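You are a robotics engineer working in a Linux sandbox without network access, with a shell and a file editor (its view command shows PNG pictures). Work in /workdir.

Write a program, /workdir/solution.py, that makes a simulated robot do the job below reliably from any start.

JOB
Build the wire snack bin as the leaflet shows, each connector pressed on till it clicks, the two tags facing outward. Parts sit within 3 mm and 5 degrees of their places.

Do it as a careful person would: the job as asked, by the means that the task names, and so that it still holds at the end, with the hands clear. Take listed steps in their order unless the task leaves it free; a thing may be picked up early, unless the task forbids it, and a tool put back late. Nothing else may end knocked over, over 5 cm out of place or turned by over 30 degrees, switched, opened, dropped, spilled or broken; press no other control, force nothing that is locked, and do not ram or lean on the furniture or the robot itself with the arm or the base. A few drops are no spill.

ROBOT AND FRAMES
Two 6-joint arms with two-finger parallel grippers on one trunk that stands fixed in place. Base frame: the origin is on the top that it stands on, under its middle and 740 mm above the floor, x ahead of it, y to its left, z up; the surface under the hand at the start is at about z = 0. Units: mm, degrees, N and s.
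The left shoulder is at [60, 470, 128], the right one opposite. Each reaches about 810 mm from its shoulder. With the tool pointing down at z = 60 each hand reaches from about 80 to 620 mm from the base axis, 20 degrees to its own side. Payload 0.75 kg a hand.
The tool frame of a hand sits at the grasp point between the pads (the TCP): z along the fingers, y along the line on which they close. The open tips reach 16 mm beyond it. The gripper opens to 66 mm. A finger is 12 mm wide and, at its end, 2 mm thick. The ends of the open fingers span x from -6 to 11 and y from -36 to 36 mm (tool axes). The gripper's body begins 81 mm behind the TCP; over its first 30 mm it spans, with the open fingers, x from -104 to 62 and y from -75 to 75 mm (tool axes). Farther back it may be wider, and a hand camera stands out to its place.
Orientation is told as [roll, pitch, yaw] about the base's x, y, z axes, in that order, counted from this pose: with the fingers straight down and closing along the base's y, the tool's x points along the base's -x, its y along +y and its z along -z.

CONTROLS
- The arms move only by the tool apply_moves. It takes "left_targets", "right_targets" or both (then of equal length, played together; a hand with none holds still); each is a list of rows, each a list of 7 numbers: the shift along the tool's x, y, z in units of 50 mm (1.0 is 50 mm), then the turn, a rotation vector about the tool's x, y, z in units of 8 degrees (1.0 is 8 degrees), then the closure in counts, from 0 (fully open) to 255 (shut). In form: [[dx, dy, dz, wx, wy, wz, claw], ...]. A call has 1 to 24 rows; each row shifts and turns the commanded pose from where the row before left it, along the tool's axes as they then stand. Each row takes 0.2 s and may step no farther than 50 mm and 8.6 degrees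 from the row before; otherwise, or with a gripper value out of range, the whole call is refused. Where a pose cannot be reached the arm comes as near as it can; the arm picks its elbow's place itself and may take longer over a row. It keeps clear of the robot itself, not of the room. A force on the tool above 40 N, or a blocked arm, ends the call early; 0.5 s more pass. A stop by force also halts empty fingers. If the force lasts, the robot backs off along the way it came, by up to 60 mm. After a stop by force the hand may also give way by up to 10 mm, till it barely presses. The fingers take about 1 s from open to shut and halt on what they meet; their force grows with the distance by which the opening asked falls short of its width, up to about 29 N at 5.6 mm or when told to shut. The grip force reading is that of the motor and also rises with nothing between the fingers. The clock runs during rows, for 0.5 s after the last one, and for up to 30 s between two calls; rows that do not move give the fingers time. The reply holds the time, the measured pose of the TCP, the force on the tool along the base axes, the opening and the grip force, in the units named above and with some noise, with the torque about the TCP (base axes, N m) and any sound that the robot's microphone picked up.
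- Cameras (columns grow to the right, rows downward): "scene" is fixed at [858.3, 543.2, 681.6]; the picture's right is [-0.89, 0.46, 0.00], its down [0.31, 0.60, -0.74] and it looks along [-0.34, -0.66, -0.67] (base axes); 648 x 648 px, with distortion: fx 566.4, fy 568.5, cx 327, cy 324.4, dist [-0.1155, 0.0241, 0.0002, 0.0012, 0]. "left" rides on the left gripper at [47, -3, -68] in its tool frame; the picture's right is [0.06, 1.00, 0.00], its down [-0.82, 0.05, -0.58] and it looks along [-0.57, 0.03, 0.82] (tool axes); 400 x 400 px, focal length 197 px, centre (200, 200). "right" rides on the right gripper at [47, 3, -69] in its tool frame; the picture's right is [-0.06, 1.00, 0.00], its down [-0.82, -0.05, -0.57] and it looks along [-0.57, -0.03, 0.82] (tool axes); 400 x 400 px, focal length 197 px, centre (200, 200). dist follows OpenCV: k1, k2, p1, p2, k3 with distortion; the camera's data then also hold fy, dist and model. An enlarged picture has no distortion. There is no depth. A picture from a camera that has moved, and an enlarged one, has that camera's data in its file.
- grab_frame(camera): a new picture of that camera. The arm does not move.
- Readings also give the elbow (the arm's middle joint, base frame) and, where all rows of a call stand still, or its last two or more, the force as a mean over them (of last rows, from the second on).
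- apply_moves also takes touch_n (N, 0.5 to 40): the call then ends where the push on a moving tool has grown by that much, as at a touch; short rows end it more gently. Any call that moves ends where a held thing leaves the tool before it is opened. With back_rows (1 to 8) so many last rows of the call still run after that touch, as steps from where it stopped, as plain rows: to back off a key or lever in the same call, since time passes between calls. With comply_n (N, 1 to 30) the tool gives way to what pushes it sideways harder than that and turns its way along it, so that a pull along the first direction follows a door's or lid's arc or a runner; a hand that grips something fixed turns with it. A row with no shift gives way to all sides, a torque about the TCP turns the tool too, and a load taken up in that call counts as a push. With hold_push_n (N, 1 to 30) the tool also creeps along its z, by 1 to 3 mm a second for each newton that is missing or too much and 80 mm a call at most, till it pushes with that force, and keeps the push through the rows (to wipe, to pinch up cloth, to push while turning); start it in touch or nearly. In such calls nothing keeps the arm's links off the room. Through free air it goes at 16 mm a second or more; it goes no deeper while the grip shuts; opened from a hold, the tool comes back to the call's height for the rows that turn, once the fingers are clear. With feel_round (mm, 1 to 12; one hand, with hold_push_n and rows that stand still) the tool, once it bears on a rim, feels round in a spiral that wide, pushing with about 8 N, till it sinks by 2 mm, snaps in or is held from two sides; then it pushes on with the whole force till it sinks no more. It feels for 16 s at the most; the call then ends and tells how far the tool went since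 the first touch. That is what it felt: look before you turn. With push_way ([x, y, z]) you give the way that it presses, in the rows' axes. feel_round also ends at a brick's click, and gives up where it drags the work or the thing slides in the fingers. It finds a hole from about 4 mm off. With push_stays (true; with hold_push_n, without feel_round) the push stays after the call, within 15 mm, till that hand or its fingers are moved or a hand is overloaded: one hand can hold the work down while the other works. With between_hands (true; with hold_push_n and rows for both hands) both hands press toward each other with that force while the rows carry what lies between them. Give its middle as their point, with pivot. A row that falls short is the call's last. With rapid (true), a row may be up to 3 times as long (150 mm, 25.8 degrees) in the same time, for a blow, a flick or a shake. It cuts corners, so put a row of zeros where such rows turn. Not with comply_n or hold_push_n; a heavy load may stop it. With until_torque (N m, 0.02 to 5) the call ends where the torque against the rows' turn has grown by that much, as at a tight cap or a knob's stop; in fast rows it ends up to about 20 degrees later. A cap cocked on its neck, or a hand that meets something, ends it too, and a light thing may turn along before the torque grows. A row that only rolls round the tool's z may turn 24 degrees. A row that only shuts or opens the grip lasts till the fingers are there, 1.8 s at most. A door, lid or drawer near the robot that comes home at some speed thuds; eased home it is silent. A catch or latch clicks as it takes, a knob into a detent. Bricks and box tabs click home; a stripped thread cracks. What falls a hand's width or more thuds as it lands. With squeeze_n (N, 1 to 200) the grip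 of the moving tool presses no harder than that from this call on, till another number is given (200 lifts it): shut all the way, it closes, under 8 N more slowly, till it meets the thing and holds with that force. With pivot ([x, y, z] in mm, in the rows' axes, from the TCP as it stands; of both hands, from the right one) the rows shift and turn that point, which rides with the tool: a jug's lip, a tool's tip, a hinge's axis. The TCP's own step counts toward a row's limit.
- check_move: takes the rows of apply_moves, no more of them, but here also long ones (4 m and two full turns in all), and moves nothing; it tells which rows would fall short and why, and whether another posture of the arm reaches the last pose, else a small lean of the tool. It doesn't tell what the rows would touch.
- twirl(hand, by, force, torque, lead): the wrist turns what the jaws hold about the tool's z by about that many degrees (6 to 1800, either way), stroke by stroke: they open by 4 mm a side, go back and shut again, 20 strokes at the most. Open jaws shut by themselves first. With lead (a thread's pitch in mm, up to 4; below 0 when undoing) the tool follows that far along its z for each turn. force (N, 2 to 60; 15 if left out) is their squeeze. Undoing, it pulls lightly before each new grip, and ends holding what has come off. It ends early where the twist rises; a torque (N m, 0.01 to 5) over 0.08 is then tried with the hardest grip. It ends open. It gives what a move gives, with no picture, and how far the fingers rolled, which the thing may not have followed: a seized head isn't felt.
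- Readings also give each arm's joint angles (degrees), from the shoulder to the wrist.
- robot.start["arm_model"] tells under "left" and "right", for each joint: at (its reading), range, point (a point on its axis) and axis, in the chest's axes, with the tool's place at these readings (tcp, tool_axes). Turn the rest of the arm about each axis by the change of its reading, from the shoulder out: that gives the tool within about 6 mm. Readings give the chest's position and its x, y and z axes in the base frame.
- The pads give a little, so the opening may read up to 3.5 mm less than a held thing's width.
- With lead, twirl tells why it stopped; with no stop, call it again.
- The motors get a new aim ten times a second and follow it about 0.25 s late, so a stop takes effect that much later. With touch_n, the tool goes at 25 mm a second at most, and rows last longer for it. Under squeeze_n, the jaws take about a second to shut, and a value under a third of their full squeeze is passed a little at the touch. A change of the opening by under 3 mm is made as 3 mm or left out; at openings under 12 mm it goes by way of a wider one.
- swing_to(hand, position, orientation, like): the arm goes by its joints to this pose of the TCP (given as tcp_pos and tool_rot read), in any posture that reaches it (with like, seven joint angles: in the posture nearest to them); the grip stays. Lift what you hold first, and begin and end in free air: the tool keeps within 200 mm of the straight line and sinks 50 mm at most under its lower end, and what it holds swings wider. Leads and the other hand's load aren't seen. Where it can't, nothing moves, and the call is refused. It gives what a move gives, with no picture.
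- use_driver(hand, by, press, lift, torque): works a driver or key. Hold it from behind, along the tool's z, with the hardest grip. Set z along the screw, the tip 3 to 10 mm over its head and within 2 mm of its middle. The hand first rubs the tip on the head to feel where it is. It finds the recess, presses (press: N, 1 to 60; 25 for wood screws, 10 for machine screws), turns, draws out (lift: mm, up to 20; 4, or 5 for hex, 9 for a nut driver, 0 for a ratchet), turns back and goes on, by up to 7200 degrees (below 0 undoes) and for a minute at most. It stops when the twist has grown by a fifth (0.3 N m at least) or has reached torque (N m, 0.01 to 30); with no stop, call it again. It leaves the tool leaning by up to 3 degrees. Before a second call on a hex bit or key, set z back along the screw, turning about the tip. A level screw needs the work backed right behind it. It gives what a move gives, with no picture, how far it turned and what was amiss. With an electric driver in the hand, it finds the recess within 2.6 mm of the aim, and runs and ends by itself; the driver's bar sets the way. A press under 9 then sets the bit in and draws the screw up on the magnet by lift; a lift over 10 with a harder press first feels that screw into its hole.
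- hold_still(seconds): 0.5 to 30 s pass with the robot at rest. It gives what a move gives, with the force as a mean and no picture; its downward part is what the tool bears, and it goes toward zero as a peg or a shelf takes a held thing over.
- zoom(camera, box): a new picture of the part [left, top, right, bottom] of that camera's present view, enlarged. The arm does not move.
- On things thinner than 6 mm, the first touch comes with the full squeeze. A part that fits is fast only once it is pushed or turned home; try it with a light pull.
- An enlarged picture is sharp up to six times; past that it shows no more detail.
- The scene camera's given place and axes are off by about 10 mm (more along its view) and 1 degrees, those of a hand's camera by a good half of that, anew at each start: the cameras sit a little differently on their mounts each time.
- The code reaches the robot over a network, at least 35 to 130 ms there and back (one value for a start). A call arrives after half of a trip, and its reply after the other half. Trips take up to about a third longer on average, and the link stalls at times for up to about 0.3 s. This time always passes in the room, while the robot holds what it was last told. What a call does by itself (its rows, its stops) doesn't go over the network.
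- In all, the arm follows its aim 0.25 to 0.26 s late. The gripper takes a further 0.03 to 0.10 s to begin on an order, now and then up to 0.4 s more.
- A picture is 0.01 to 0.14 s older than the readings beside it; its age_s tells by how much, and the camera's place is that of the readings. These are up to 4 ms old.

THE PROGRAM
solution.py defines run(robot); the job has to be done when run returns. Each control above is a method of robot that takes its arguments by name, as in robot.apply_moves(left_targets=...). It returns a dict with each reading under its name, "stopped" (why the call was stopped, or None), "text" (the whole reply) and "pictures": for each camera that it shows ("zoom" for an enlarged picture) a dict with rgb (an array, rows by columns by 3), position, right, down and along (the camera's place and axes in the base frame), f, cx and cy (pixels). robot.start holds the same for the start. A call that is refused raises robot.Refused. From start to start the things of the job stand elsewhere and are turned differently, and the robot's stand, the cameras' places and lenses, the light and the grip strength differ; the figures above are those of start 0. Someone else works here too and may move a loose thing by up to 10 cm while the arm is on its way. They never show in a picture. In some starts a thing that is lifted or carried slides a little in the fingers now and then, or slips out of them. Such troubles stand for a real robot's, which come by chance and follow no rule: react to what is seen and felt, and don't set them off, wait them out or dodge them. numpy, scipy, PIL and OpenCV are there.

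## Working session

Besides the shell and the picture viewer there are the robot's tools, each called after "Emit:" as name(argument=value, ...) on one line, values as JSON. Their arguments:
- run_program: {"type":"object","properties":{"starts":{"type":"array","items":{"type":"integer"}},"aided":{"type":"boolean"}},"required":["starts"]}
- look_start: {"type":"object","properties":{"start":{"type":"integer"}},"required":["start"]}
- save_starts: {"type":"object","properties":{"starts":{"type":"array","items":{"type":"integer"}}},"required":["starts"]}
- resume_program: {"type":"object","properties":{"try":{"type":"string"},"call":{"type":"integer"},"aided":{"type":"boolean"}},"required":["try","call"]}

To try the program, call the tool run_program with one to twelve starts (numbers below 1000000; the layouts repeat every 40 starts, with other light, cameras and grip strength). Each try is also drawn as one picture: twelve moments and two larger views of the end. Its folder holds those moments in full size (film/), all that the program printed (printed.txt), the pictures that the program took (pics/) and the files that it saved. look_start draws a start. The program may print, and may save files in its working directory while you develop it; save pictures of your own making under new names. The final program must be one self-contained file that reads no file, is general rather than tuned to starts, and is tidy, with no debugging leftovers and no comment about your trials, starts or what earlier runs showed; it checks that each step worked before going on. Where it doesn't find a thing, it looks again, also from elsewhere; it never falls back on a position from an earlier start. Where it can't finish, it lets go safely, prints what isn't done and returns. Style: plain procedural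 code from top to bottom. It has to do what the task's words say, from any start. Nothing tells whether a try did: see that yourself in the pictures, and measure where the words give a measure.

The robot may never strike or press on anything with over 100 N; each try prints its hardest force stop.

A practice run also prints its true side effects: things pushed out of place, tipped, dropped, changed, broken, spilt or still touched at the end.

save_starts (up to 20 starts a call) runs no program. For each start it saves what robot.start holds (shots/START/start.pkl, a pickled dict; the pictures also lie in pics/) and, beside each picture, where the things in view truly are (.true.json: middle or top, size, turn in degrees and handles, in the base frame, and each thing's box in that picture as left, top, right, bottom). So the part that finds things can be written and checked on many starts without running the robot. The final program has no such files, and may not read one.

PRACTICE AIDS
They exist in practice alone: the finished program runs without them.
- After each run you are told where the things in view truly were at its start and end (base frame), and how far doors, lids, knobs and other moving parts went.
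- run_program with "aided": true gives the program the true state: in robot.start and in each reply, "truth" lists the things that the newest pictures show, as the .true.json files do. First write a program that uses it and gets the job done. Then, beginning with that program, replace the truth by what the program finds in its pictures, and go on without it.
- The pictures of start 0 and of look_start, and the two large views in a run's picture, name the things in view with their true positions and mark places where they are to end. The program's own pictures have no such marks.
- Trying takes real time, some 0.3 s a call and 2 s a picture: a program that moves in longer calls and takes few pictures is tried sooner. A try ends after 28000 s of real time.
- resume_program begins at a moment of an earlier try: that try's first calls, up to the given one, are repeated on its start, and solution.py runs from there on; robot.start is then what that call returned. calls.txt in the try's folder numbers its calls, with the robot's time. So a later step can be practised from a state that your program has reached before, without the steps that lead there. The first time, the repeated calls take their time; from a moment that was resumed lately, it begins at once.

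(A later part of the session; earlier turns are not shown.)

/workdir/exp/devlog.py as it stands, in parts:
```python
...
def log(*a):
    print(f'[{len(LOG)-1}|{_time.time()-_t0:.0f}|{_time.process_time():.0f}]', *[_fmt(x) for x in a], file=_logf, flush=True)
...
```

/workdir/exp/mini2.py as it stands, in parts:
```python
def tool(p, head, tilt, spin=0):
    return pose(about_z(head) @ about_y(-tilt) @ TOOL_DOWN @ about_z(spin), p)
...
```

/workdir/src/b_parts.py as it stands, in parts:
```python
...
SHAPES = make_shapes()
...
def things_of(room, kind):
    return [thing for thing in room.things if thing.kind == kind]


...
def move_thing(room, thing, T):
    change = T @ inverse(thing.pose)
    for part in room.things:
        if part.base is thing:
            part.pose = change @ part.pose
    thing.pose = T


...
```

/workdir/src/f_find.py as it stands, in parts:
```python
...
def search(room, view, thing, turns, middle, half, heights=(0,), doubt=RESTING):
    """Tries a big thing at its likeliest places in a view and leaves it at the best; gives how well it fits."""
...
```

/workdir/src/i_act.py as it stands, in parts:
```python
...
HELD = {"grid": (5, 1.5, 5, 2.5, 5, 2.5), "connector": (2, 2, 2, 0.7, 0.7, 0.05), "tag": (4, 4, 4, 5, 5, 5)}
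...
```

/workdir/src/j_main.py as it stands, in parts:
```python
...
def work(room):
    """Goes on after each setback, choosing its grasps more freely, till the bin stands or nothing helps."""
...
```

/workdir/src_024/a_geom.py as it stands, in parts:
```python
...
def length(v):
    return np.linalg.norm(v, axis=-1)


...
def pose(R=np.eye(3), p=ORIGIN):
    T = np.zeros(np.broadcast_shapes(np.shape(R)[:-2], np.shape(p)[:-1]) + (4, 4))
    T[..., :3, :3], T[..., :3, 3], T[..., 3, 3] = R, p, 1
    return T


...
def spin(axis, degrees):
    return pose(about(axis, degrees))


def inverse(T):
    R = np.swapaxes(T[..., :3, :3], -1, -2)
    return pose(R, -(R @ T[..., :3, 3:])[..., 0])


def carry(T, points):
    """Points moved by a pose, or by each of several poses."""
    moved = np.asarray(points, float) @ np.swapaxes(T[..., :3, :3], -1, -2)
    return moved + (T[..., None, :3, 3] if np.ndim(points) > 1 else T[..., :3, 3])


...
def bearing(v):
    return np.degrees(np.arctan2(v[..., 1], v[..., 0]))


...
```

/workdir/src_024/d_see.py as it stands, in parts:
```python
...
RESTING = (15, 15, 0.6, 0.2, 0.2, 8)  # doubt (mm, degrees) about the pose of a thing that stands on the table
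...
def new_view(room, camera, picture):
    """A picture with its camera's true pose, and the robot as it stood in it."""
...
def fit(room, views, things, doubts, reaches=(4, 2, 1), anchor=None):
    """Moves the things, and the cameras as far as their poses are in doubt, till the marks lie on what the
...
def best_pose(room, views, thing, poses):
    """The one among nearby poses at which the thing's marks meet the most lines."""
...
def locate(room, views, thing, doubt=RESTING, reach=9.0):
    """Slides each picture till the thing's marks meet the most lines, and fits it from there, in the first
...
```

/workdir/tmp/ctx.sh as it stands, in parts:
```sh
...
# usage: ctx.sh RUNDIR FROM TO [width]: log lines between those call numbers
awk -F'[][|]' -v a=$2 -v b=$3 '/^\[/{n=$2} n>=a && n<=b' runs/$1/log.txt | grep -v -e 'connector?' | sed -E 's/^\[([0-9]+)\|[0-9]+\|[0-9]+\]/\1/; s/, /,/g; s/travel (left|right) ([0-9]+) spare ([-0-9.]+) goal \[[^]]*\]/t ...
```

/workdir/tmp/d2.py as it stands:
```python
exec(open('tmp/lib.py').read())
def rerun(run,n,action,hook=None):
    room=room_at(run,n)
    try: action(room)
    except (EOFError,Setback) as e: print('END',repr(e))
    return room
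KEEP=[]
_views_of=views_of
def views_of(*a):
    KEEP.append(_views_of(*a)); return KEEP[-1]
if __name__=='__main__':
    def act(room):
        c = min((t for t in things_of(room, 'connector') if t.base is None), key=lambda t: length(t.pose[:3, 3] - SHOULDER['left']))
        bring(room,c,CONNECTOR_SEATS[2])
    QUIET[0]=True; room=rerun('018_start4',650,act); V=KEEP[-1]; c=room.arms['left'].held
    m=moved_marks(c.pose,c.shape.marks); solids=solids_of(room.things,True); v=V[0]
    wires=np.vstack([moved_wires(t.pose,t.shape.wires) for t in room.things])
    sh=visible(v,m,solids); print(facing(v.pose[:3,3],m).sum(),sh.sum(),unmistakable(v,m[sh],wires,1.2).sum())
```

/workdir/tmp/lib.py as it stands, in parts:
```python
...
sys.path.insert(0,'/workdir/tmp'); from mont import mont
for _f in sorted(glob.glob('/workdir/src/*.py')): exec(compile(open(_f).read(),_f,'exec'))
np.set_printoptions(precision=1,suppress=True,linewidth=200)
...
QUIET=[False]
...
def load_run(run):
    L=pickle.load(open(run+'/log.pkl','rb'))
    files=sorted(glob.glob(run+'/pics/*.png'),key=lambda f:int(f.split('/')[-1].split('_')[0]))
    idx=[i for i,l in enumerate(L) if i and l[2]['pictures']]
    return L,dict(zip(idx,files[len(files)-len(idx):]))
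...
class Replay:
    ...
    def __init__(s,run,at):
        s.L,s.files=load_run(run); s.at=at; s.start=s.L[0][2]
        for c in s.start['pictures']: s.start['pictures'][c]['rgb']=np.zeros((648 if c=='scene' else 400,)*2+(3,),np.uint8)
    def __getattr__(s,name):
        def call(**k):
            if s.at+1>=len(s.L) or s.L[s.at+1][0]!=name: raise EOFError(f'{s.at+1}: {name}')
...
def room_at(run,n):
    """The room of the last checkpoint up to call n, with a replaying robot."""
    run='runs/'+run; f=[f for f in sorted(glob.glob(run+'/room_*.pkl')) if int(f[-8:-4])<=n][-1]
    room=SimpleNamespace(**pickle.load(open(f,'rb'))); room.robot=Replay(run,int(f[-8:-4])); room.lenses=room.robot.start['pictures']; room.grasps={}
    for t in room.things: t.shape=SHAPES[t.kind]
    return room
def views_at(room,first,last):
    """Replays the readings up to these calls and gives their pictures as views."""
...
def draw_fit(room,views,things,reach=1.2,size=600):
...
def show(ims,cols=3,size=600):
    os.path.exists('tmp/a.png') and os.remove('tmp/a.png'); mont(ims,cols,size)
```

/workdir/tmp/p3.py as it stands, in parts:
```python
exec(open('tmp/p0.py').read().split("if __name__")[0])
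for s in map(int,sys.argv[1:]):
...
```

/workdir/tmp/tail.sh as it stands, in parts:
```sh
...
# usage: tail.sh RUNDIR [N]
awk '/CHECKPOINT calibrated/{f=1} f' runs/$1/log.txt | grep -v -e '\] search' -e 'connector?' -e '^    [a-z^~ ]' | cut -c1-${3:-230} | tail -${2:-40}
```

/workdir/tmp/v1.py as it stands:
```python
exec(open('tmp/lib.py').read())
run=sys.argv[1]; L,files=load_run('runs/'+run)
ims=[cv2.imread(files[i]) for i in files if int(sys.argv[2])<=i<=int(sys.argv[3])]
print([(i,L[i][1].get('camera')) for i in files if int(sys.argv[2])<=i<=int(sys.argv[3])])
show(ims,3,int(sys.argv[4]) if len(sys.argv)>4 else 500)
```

```bash
cd /workdir; for s in 11 19 7; do echo == $s; grep -h -e 'lowered' -e 'STEP fit' runs/025_start$s/log.txt | awk '/STEP fit/{k=$4} /lowered/{if(k!="grid") print k,$0}' | sed -E 's/\|[0-9]+\|[0-9]+//; s/, /,/g' | tr '\n' ';' ; echo; done; python3 tmp/v1.py 025_start7 731 777 640 >/dev/null; python3 - <<'P'
exec(open('tmp/lib.py').read())
L,files=load_run('runs/025_start7')
show([cv2.imread(files[i]) for i in (731,732,733,754,755,756)],3,640)
P
```

```text
== 11
connector [600]   lowered 8.67 [0.4,-2.5,13.1] 0.8;connector [626]   lowered 0.04 [-0.8,-1.2,4.9] 0.63;connector [690]   lowered -1.41 [-0.7,-0.3,3.4] 0.88;connector [754]   lowered 2.28 [-0.7,-0.5,6.9] 0.25;connector [822]   lowered 0.27 [-0.3,-0.3,4.5] 0.51;connector [882]   lowered -1.16 [-0.3,-0.5,2.9] 0.4;connector [955]   lowered -0.31 [-0.5,-0.4,3.9] 0.71;tag [1067]   lowered -0.15 [-1.0,-0.3,0.5] 0.86;tag [1124]   lowered -1.93 [-0.5,-0.1,0.1] 1.38;
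== 19
connector [542]   lowered -0.53 [0.6,1.2,4.0] 0.45;connector [647]   lowered 0.07 [0.4,0.4,5.0] 0.86;connector [755]   lowered 0.33 [0.0,0.5,3.8] 0.23;connector [821]   lowered 0.58 [0.3,-0.2,7.0] 0.44;connector [900]   lowered -1.2 [0.9,-0.9,3.0] 0.47;connector [974]   lowered -3.13 [0.5,-0.4,2.2] 0.37;tag [1049]   lowered -1.28 [0.2,0.1,0.5] 1.18;tag [1102]   lowered 0.78 [2.4,-0.6,1.3] 0.75;
== 7
connector [592]   lowered 0.17 [0.4,0.0,5.8] 1.15;connector [660]   lowered 0.67 [0.0,0.2,5.4] 0.52;connector [733]   lowered 5.67 [0.2,-0.8,11.6] 0.92;connector [756]   lowered 5.58 [0.3,0.4,11.1] 0.75;connector [777]   lowered 5.7 [-0.3,0.1,10.7] 0.4;connector [809]   lowered 5.53 [0.1,0.9,13.4] 0.69;connector [828]   lowered 5.11 [0.1,-0.0,12.3] 0.64;connector [854]   lowered 5.71 [0.1,0.2,11.8] 0.33;connector [884]   lowered 5.35 [-0.2,-0.5,11.1] 0.65;connector [903]   lowered 5.26 [0.2,0.2,10.6] 0.61;connector [922]   lowered 5.47 [-0.1,0.7,12.4] 1.08;connector [955]   lowered 5.6 [0.1,0.3,12.4] 0.68;connector [973]   lowered 5.59 [0.3,-0.4,11.2] 0.57;connector [991]   lowered 5.45 [0.2,0.1,10.7] 0.8;connector [1027]   lowered 5.51 [-0.1,-0.3,10.6] 1.16;connector [1046]   lowered 4.92 [-0.1,-0.5,11.0] 0.98;connector [1066]   lowered 5.16 [0.0,-0.2,10.4] 0.46;connector [1099]   lowered -0.35 [-0.4,-0.8,4.5] 0.35;connector [1148]   lowered 5.62 [-0.3,-0.5,11.0] 0.64;connector [1169]   lowered 6.16 [-1.8,-0.3,13.9] 0.54;connector [1188]   lowered 5.96 [-0.1,-0.7,10.8] 0.48;connector [1225]   lowered 13.15 [-1.4,-0.1,17.8] 0.43;connector [1256]   lowered 5.45 [0.1,-0.6,11.2] 0.44;connector [1281]   lowered 5.54 [0.8,-0.7,11.1] 0.32;
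```

View /workdir/tmp/a.png

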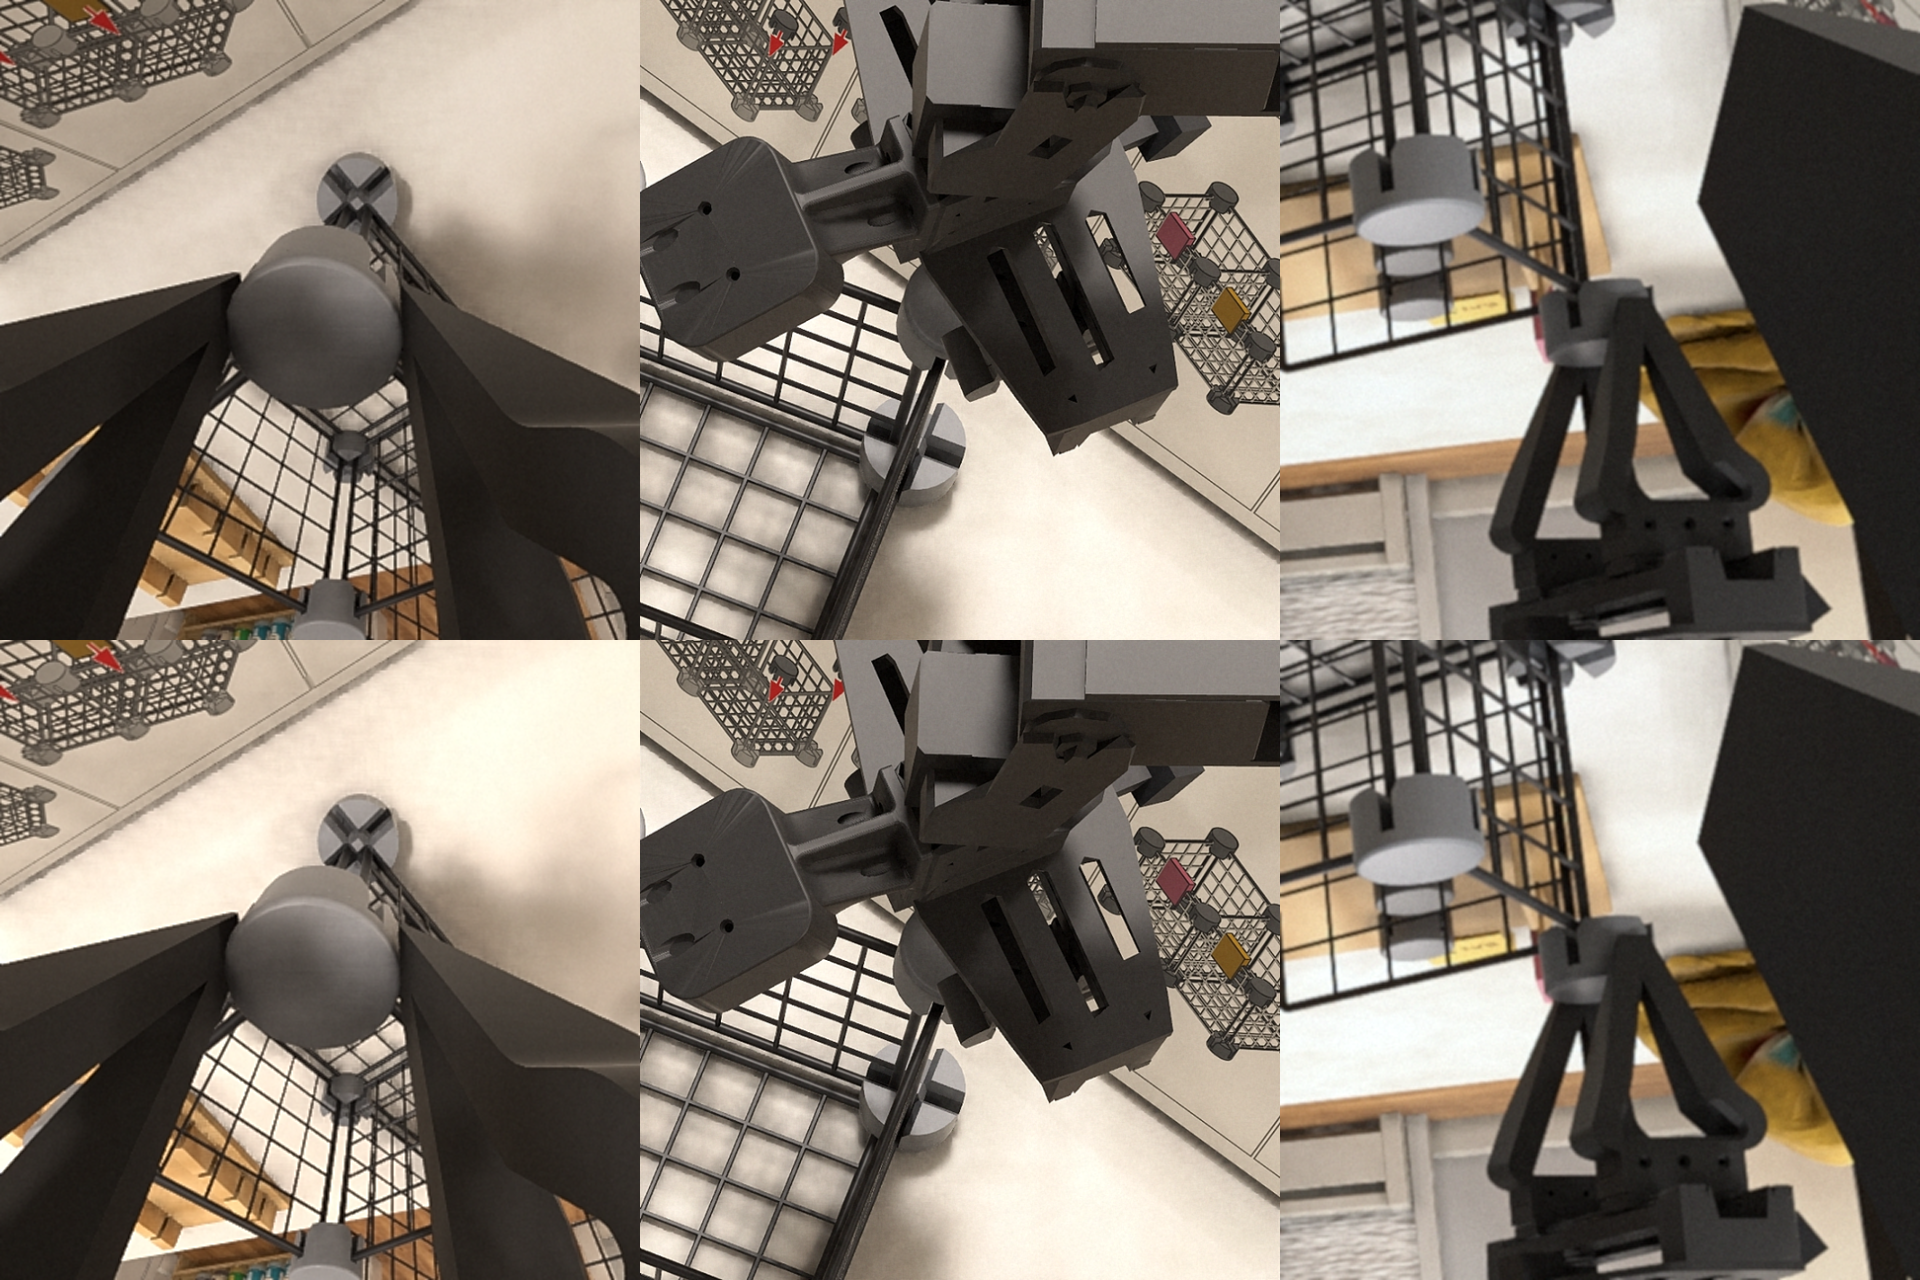

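```bash
cd /workdir; cat > tmp/d5.py <<'P'
exec(open('tmp/d2.py').read().split("if __name__")[0])
import re,ast
def P(b): return pose(Rotation.from_euler('xyz',b[3:],degrees=True).as_matrix(),b[:3])
def state_at(run,n):
    """room and views of the gauge at call n, poses from the log"""
    lines=open(f'runs/{run}/log.txt').read().split('\n')
    seen={m[1]:P(ast.literal_eval(m[4])) for k in lines if k.startswith(f'[{n}|') for m in [re.search(r'seen (\w+) (\d+) ([\d.]+) (\[[^\]]*\])',k)] if m}
    kind=[k for k in seen if k!='floor'][0]
    room=room_at(run,n-1); L=room.robot.L; first=n
    while L[first-1][0]=='zoom': first-=1
    views=views_at(room,first,n)
    arm=next((a for a in room.arms.values() if a.held is not None),None) or min(room.arms.values(),key=lambda a:(a.width>40,length(a.tool[:3,3]-seen[kind][:3,3])))
    thing=arm.held or min((t for t in things_of(room,kind) if t.base is not room.floor),key=lambda t:t.pose[0,3])
    thing.base=None; thing.pose=seen[kind]; arm.held=thing; arm.grip=inverse(arm.tool)@thing.pose
    if 'floor' in seen: move_thing(room,room.floor,seen['floor'])
    truth=sum((L[k][2].get('truth',[]) for k in range(first,n+1)),[])
    return room,arm,views,truth
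if __name__=='__main__':
  for run,n in [('025_start7',k) for k in (721,733,756,777,828,903,1099)]+[('025_start11',600),('025_start11',626)]:
    room,arm,views,truth=state_at(run,n); c=arm.held; F=room.floor
    gs=[g for g in things_of(room,'grid') if length((g.pose-c.pose)[:2,3])<80]
    for v in views: locate(room,views,F); break
    r=fit(room,views,[c,F,*gs],[HELD['connector'],RESTING]+[(2,2,1,2,1,2)]*len(gs),(3,2,1.2),views[0].camera)
    loc=carry(inverse(F.pose),c.pose[:3,3]); seat=np.round(loc[:2]/62.5)*62.5; out=[]
    for g in gs:
        cs=carry(inverse(F.pose)@g.pose,[(x,0,z) for x in (-58,58) for z in (-58,58)]); out.append(cs[np.argmin(length(cs-np.r_[seat,121]))]-np.r_[seat,121])
    print(run,n,seat,'connector',loc-np.r_[seat,116],'corners',*out,[round(s,2) for _,s in r])
P
python3 tmp/d5.py; cat > tmp/d6.py <<'P'
exec(open('tmp/d5.py').read().split("if __name__")[0].replace("split(\"if __name__\")","split('if __'+'name__')")) if False else None
P
python3 - <<'P'
src=open('/workdir/tmp/d5.py').read()
open('/workdir/tmp/l2.py','w').write(src[:src.rindex("if __name__")])
P
cat > tmp/d6.py <<'P'
exec(open('tmp/l2.py').read())
ims=[]
for a in sys.argv[1:]:
    run,n=a.split(':'); room,arm,views,truth=state_at(run,int(n))
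    print(fit(room,views,[arm.held],[HELD[arm.held.kind]],(3,2,1.2),views[0].camera))
    ims+=(draw_fit(room,views,[arm.held],size=560)+[np.zeros((560,560,3),np.uint8)]*2)[:3]
show(ims,3,560)
P
python3 tmp/d6.py 025_start4:129 025_start4:460 025_start7:236
```

```text
025_start7 721 [125.  -62.5] connector [ 0.5 -0.2 22.1] corners [ 0.3  3.9 -1.2] [-4.4 -0.2 -0.7] [np.float64(0.77), np.float64(0.91), np.float64(0.96), np.float64(0.88)]
025_start7 733 [125.  -62.5] connector [ 0.3 -0.5 12. ] corners [ 0.1  4.7 -0.8] [-4.7  0.1 -0.3] [np.float64(0.73), np.float64(0.91), np.float64(0.95), np.float64(0.86)]
025_start7 756 [125.  -62.5] connector [ 0.3  0.7 11.6] corners [ 0.5  4.8 -0.7] [-4.7  0.4 -0.2] [np.float64(0.72), np.float64(0.93), np.float64(0.96), np.float64(0.85)]
025_start7 777 [125.  -62.5] connector [-0.4  0.5 11.2] corners [-0.3  4.8 -0.7] [-4.5  0.5 -0.1] [np.float64(0.73), np.float64(0.93), np.float64(0.95), np.float64(0.85)]
025_start7 828 [125.  -62.5] connector [ 0.   0.4 13. ] corners [ 0.2  4.8 -0.6] [-4.7  0.5  0.1] [np.float64(0.7), np.float64(0.92), np.float64(0.95), np.float64(0.89)]
025_start7 903 [125.  -62.5] connector [ 0.   0.5 11.1] corners [ 0.2  4.8 -0.5] [-4.6  0.7  0. ] [np.float64(0.71), np.float64(0.9), np.float64(0.95), np.float64(0.89)]
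025_start7 1099 [125.  -62.5] connector [-0.7 -0.5  4.8] corners [-0.5  4.5 -0.9] [-4.5  0.5 -0.1] [np.float64(0.84), np.float64(0.91), np.float64(0.94), np.float64(0.91)]
025_start11 600 [125.  -62.5] connector [-0.  -3.1 13.7] corners [-1.1  2.6 -0.9] [-5.1 -2.  -0.9] [np.float64(0.81), np.float64(0.95), np.float64(0.97), np.float64(0.85)]
025_start11 626 [125.  -62.5] connector [-0.9 -0.8  5.6] corners [-1.2  3.6 -0.6] [-5.2 -1.2 -0.6] [np.float64(0.84), np.float64(0.98), np.float64(0.92), np.float64(0.92)]
[(126, np.float64(0.6587301587301587))]
[(216, np.float64(0.9120370370370371))]
[(208, np.float64(0.6009615384615384))]
```

View /workdir/tmp/a.png

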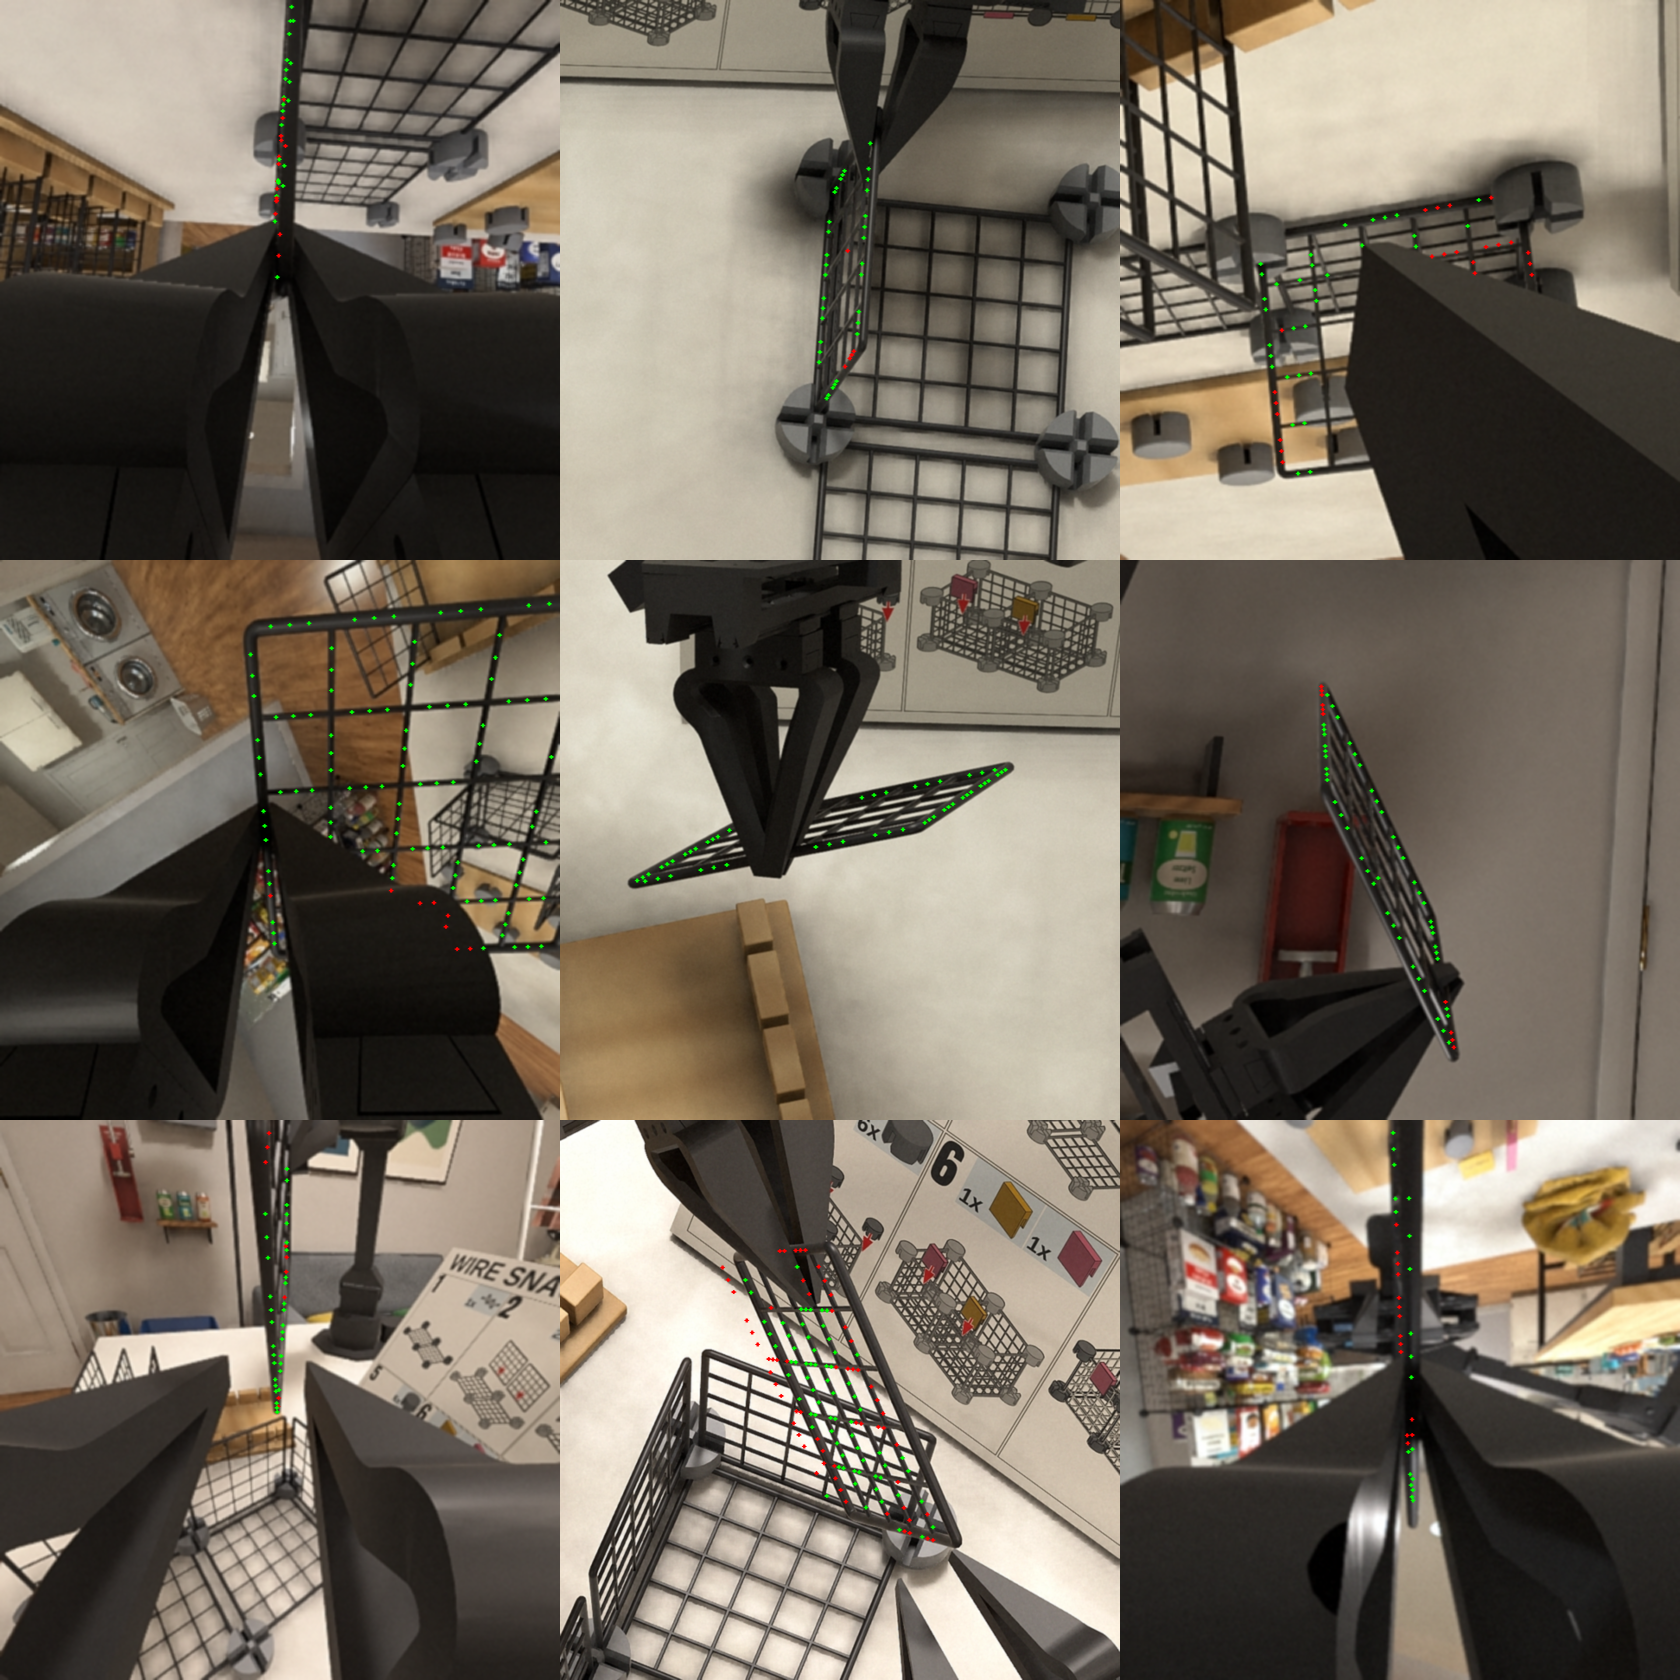

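```bash
cd /workdir; cp -r src src_025; cat > tmp/dump.py <<'P'
# replays runs with the code they ran with and saves the state before each look: dump.py SRC RUN...
import sys
_l=open('tmp/lib.py').read().replace('/workdir/src/*.py',f'/workdir/{sys.argv[1]}/*.py'); exec(_l)
QUIET[0]=True; os.makedirs('tmp/states',exist_ok=True); OUT=[]; GR={}
def save(room,what,arm,thing,also,nviews):
    d={k:v for k,v in vars(room).items() if k not in('robot','lenses','grasps')}; shapes=[t.shape for t in room.things]
    for t in room.things: t.shape=None
    OUT.append(dict(what=what,kind=thing.kind,run=RUN,last=room.robot.at,n=nviews,blob=pickle.dumps((d,arm,thing,list(also)))))
    for t,s in zip(room.things,shapes): t.shape=s
_g=gauge
def gauge(room,arm,views,also=()): save(room,'gauge',arm,arm.held,also,len(views)); _g(room,arm,views,also)
_s=sits_right
def sits_right(room,arm,thing): save(room,'seated',arm,thing,(),0); return _s(room,arm,thing)
_gs=go_and_see
def go_and_see(room,thing):
    arm=_gs(room,thing)
    if thing.seat is None: save(room,'inspect',arm,thing,(),0)
    return arm
_print=print
def print(*a): pass
for RUN in sys.argv[2:]:
    OUT=[]; n=[int(l[1:l.index('|')]) for l in open(f'runs/{RUN}/log.txt') if 'CHECKPOINT calibrated' in l][0]
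    room=room_at(RUN,n); room.grasps=GR
    try: work(room)
    except EOFError as e: _print('END',e)
    _print(RUN,room.robot.at,len(room.robot.L),len(OUT)); pickle.dump(OUT,open(f'tmp/states/{RUN}.pkl','wb'))
P
export OMP_NUM_THREADS=1; (python3 tmp/dump.py src_025 025_start4 025_start15 025_start11 & python3 tmp/dump.py src_025 025_start18 025_start7 025_start19; wait) 2>&1 | tail
```

```text
025_start18 390 410 30
END 623: apply_moves
025_start7 622 1303 47
END 570: apply_moves
025_start19 569 1163 38
025_start4 609 610 60
025_start15 989 1002 102
END 655: zoom
025_start11 654 1186 46
```

```bash
cd /workdir; python3 - <<'P'
s=open('tmp/lib.py').read()
s=s.replace("""        s.L,s.files=load_run(run); s.at=at; s.start=s.L[0][2]
""","""        s.L,s.files=load_run(run); s.at=at; s.start=s.L[0][2]
        for l in open(run+'/log.txt'):
            if '  TEXT ' in l: s.L[int(l[1:l.index('|')])][2]['text']=l
""")
open('tmp/lib.py','w').write(s)
P
export OMP_NUM_THREADS=1; (python3 tmp/dump.py src_025  025_start11 & python3 tmp/dump.py src_025 025_start7 025_start19; wait) 2>&1 | tail
cat > tmp/l3.py <<'P'
exec(open('tmp/lib.py').read())
_R={}
def states(what=None,kind=None,runs=None):
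    out=[]
    for f in sorted(glob.glob('tmp/states/*.pkl')):
        if runs is None or any(r in f for r in runs): out+=[s for s in pickle.load(open(f,'rb')) if what in(None,s['what']) and kind in(None,s['kind'])]
    return out
def load(s):
    """room, arm, thing, also, views (for a gauge), truth"""
    d,arm,thing,also=pickle.loads(s['blob']); room=SimpleNamespace(**d)
    if s['run'] not in _R: _R.clear(); _R[s['run']]=Replay('runs/'+s['run'],0)
    room.robot=R=_R[s['run']]; room.lenses=R.start['pictures']; room.grasps={}
    for t in room.things: t.shape=SHAPES[t.kind]
    R.at=s['last']-s['n']; views=[new_view(room,R.L[R.at+1][1]['camera'],R.zoom()['pictures']['zoom']) for _ in range(s['n'])]
    ks=range(s['last']-s['n']+1,s['last']+1) if s['n'] else range(s['last']+1,s['last']+3)
    truth=sum((R.L[k][2].get('truth',[]) for k in ks if R.L[k][0]=='zoom'),[])
    return room,arm,thing,also,views,truth
def near_truth(truth,thing):
    ts=[t for t in truth if thing.kind in t['name']]
    return min(ts,key=lambda t:length(t['centre']-thing.pose[:3,3])) if ts else None
def yaw_err(thing,t,period=90): return (bearing(thing.pose[:3,0])-t['yaw']+period/2)%period-period/2
P
cat > tmp/t1.py <<'P'
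exec(open('tmp/l3.py').read()); QUIET[0]=True
for s in states('gauge','connector'):
    room,arm,c,also,views,truth=load(s); gauge(room,arm,views,also); t=near_truth(truth,c); e0=yaw_err(c,t); T=c.pose
    fl=yaw_err(room.floor,near_truth(truth,room.floor)) 
    r=fit(room,views,[c],[(2,2,2,.7,.7,5)],(2,1.2,1),views[0].camera)[0]; e1=yaw_err(c,t); c.pose=T
    c.pose=best_pose(room,views,c,T@spin(2,np.arange(-12,12.1,1))); e2=yaw_err(c,t)
    print(s['run'][4:],s['last'],'%.1f fit %.1f best %.1f floor %.1f'%(e0,e1,e2,fl),end=' | ')
P
python3 tmp/t1.py
```

```text
025_start11 1184 1186 107
025_start7 1283 1303 107
025_start19 1161 1163 99
start11 583 -0.5 fit 1.2 best -0.5 floor -0.1 | start11 588 0.1 fit -0.1 best 1.1 floor -0.1 | start11 600 0.2 fit 1.6 best -1.8 floor -0.1 | start11 609 0.1 fit -0.1 best -0.9 floor -0.2 | start11 626 -0.3 fit 2.9 best -1.3 floor -0.3 | start11 674 0.7 fit 0.7 best -0.3 floor -0.1 | start11 679 0.9 fit -0.4 best -0.1 floor -0.1 | start11 690 0.8 fit 1.3 best -0.2 floor -0.2 | start11 736 0.6 fit -0.1 best -1.4 floor -0.1 | start11 741 0.9 fit 0.9 best -0.1 floor -0.1 | start11 754 0.8 fit -0.1 best -0.2 floor -0.1 | start11 804 0.2 fit 0.5 best -2.8 floor 0.7 | start11 809 0.8 fit -2.1 best 1.8 floor 0.6 | start11 822 0.8 fit 2.5 best -0.2 floor -0.1 | start11 867 0.5 fit 0.3 best -3.5 floor -0.0 | start11 872 1.0 fit 0.6 best 1.0 floor -0.1 | start11 882 0.8 fit 0.4 best -0.2 floor 0.5 | start11 931 1.0 fit 0.2 best -0.0 floor 0.6 | start11 939 0.7 fit 1.1 best -2.3 floor 0.5 | start11 955 0.5 fit -0.3 best -3.5 floor 0.3 | start19 493 -0.3 fit 0.1 best -1.3 floor 0.4 | start19 524 0.5 fit 0.6 best 0.5 floor 0.4 | start19 529 0.4 fit 0.6 best 0.4 floor 0.4 | start19 542 0.3 fit 0.1 best 0.3 floor 0.4 | start19 592 -4.4 fit -4.5 best 0.6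 floor 0.3 | start19 626 0.1 fit 1.4 best 0.1 floor 0.3 | start19 631 -0.5 fit -1.4 best -1.5 floor 0.3 | start19 647 0.1 fit 1.2 best 0.1 floor 0.4 | start19 696 -0.1 fit 0.6 best -0.1 floor 0.3 | start19 730 0.8 fit 1.0 best -0.2 floor 0.5 | start19 739 0.6 fit 0.1 best 0.6 floor 0.4 | start19 755 0.6 fit 1.5 best 0.6 floor 0.4 | start19 804 1.0 fit 1.3 best -0.0 floor 0.2 | start19 808 1.1 fit 2.3 best 0.1 floor 0.2 | start19 821 1.1 fit 0.7 best 4.1 floor 0.2 | start19 876 0.1 fit 0.7 best 0.1 floor 0.2 | start19 886 0.2 fit 0.7 best -1.8 floor 0.2 | start19 900 0.1 fit -0.3 best 0.1 floor 0.4 | start19 948 -0.3 fit 0.5 best 1.7 floor 0.4 | start19 953 -0.2 fit 1.0 best 1.8 floor 0.5 | start19 974 -0.6 fit 0.3 best 1.4 floor 0.3 | start7 575 -0.6 fit 0.3 best 0.4 floor -0.3 | start7 582 -0.2 fit 0.7 best 0.8 floor -0.3 | start7 592 -0.8 fit -0.3 best 0.2 floor -0.3 | start7 644 -1.5 fit -0.2 best -0.5 floor -0.2 | start7 650 -2.1 fit -0.3 best -2.1 floor -0.2 | start7 660 -1.1 fit 0.8 best -1.1 floor 0.1 | start7 712 -3.6 fit -0.3 best 2.4 floor 0.1 | start7 721 -3.9 fit -0.7 best 2.1 floor 0.1 | start7 733 -3.2 fit -0.1 best 0.8 floor 0.2 | start7 740 -3.6 fit -0.1 best 1.4 floor 0.2 | start7 756 -3.8 fit -3.0 best -1.8 floor 0.2 | start7 764 -3.6 fit -0.1 best 1.4 floor 0.3 | start7 777 -3.8 fit -2.9 best -3.8 floor 0.2 | start7 791 -3.9 fit -0.8 best -0.9 floor 0.2 | start7 796 -3.5 fit 0.1 best 0.5 floor 0.2 | start7 809 -3.2 fit -0.6 best 1.8 floor 0.5 | start7 816 -3.7 fit -0.4 best 1.3 floor 0.5 | start7 828 -3.7 fit -3.1 best -2.7 floor 0.5 | start7 835 -3.7 fit -0.6 best -1.7 floor 0.5 | start7 854 -3.5 fit -4.2 best -3.5 floor 0.6 | start7 868 -3.6 fit -0.6 best -1.6 floor 0.7 | start7 873 -3.3 fit -0.2 best 1.7 floor 0.6 | start7 884 -3.5 fit -3.8 best -2.5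 floor 0.6 | start7 890 -3.3 fit -0.4 best 2.7 floor 0.6 | start7 903 -3.7 fit -4.1 best -3.7 floor 0.6 | start7 910 -2.9 fit -0.1 best 1.1 floor 0.6 | start7 922 -3.6 fit -2.3 best -0.6 floor 0.8 | start7 936 -3.5 fit -0.7 best -1.5 floor 0.8 | start7 941 -3.1 fit -0.8 best 1.9 floor 0.8 | start7 955 -3.0 fit -3.9 best -13.0 floor 0.8 | start7 961 -3.2 fit 0.0 best 2.8 floor 0.8 | start7 973 -3.2 fit -4.6 best -4.2 floor 0.1 | start7 978 -3.0 fit 0.1 best 1.0 floor 0.1 | start7 991 -2.9 fit -1.5 best 1.1 floor 0.1 | start7 1005 -2.8 fit 0.5 best 3.2 floor 0.2 | start7 1010 -2.9 fit -1.7 best 0.1 floor 0.1 | start7 1027 -2.8 fit -0.6 best 0.2 floor 0.2 | start7 1034 -2.8 fit -0.4 best 0.3 floor 0.2 | start7 1046 -2.4 fit 0.8 best -1.4 floor 0.7 | start7 1052 -2.4 fit 0.6 best 3.6 floor 0.7 | start7 1066 -2.6 fit 0.3 best -0.6 floor 0.8 | start7 1081 -0.3 fit 0.2 best -0.3 floor 0.8 | start7 1086 -0.2 fit 0.6 best 3.8 floor 0.7 | start7 1099 -0.3 fit -0.7 best 1.7 floor -0.1 | start7 1127 -2.1 fit -0.5 best -1.1 floor 0.9 | start7 1137 -2.0 fit -0.1 best -1.0 floor 1.0 | start7 1148 -1.9 fit -0.7 best -0.9 floor 0.8 | start7 1153 -2.3 fit -0.2 best -1.3 floor 0.8 | start7 1169 -1.9 fit -0.0 best -0.9 floor 0.8 | start7 1174 -2.1 fit -0.2 best -0.1 floor 0.8 | start7 1188 -2.3 fit -0.1 best -0.3 floor 0.5 | start7 1202 -1.7 fit -1.0 best -0.7 floor 0.5 | start7 1211 -1.6 fit -0.1 best 1.4 floor 0.6 | start7 1225 -2.1 fit -0.8 best -1.1 floor 0.6 | start7 1237 -1.5 fit 0.4 best 1.5 floor 0.6 | start7 1256 -2.1 fit -0.0 best -1.1 floor 0.5 | start7 1264 -1.5 fit 0.2 best 1.5 floor 0.5 | start7 1281 -1.5 fit 0.3 best 0.5 floor 0.3 | 
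```

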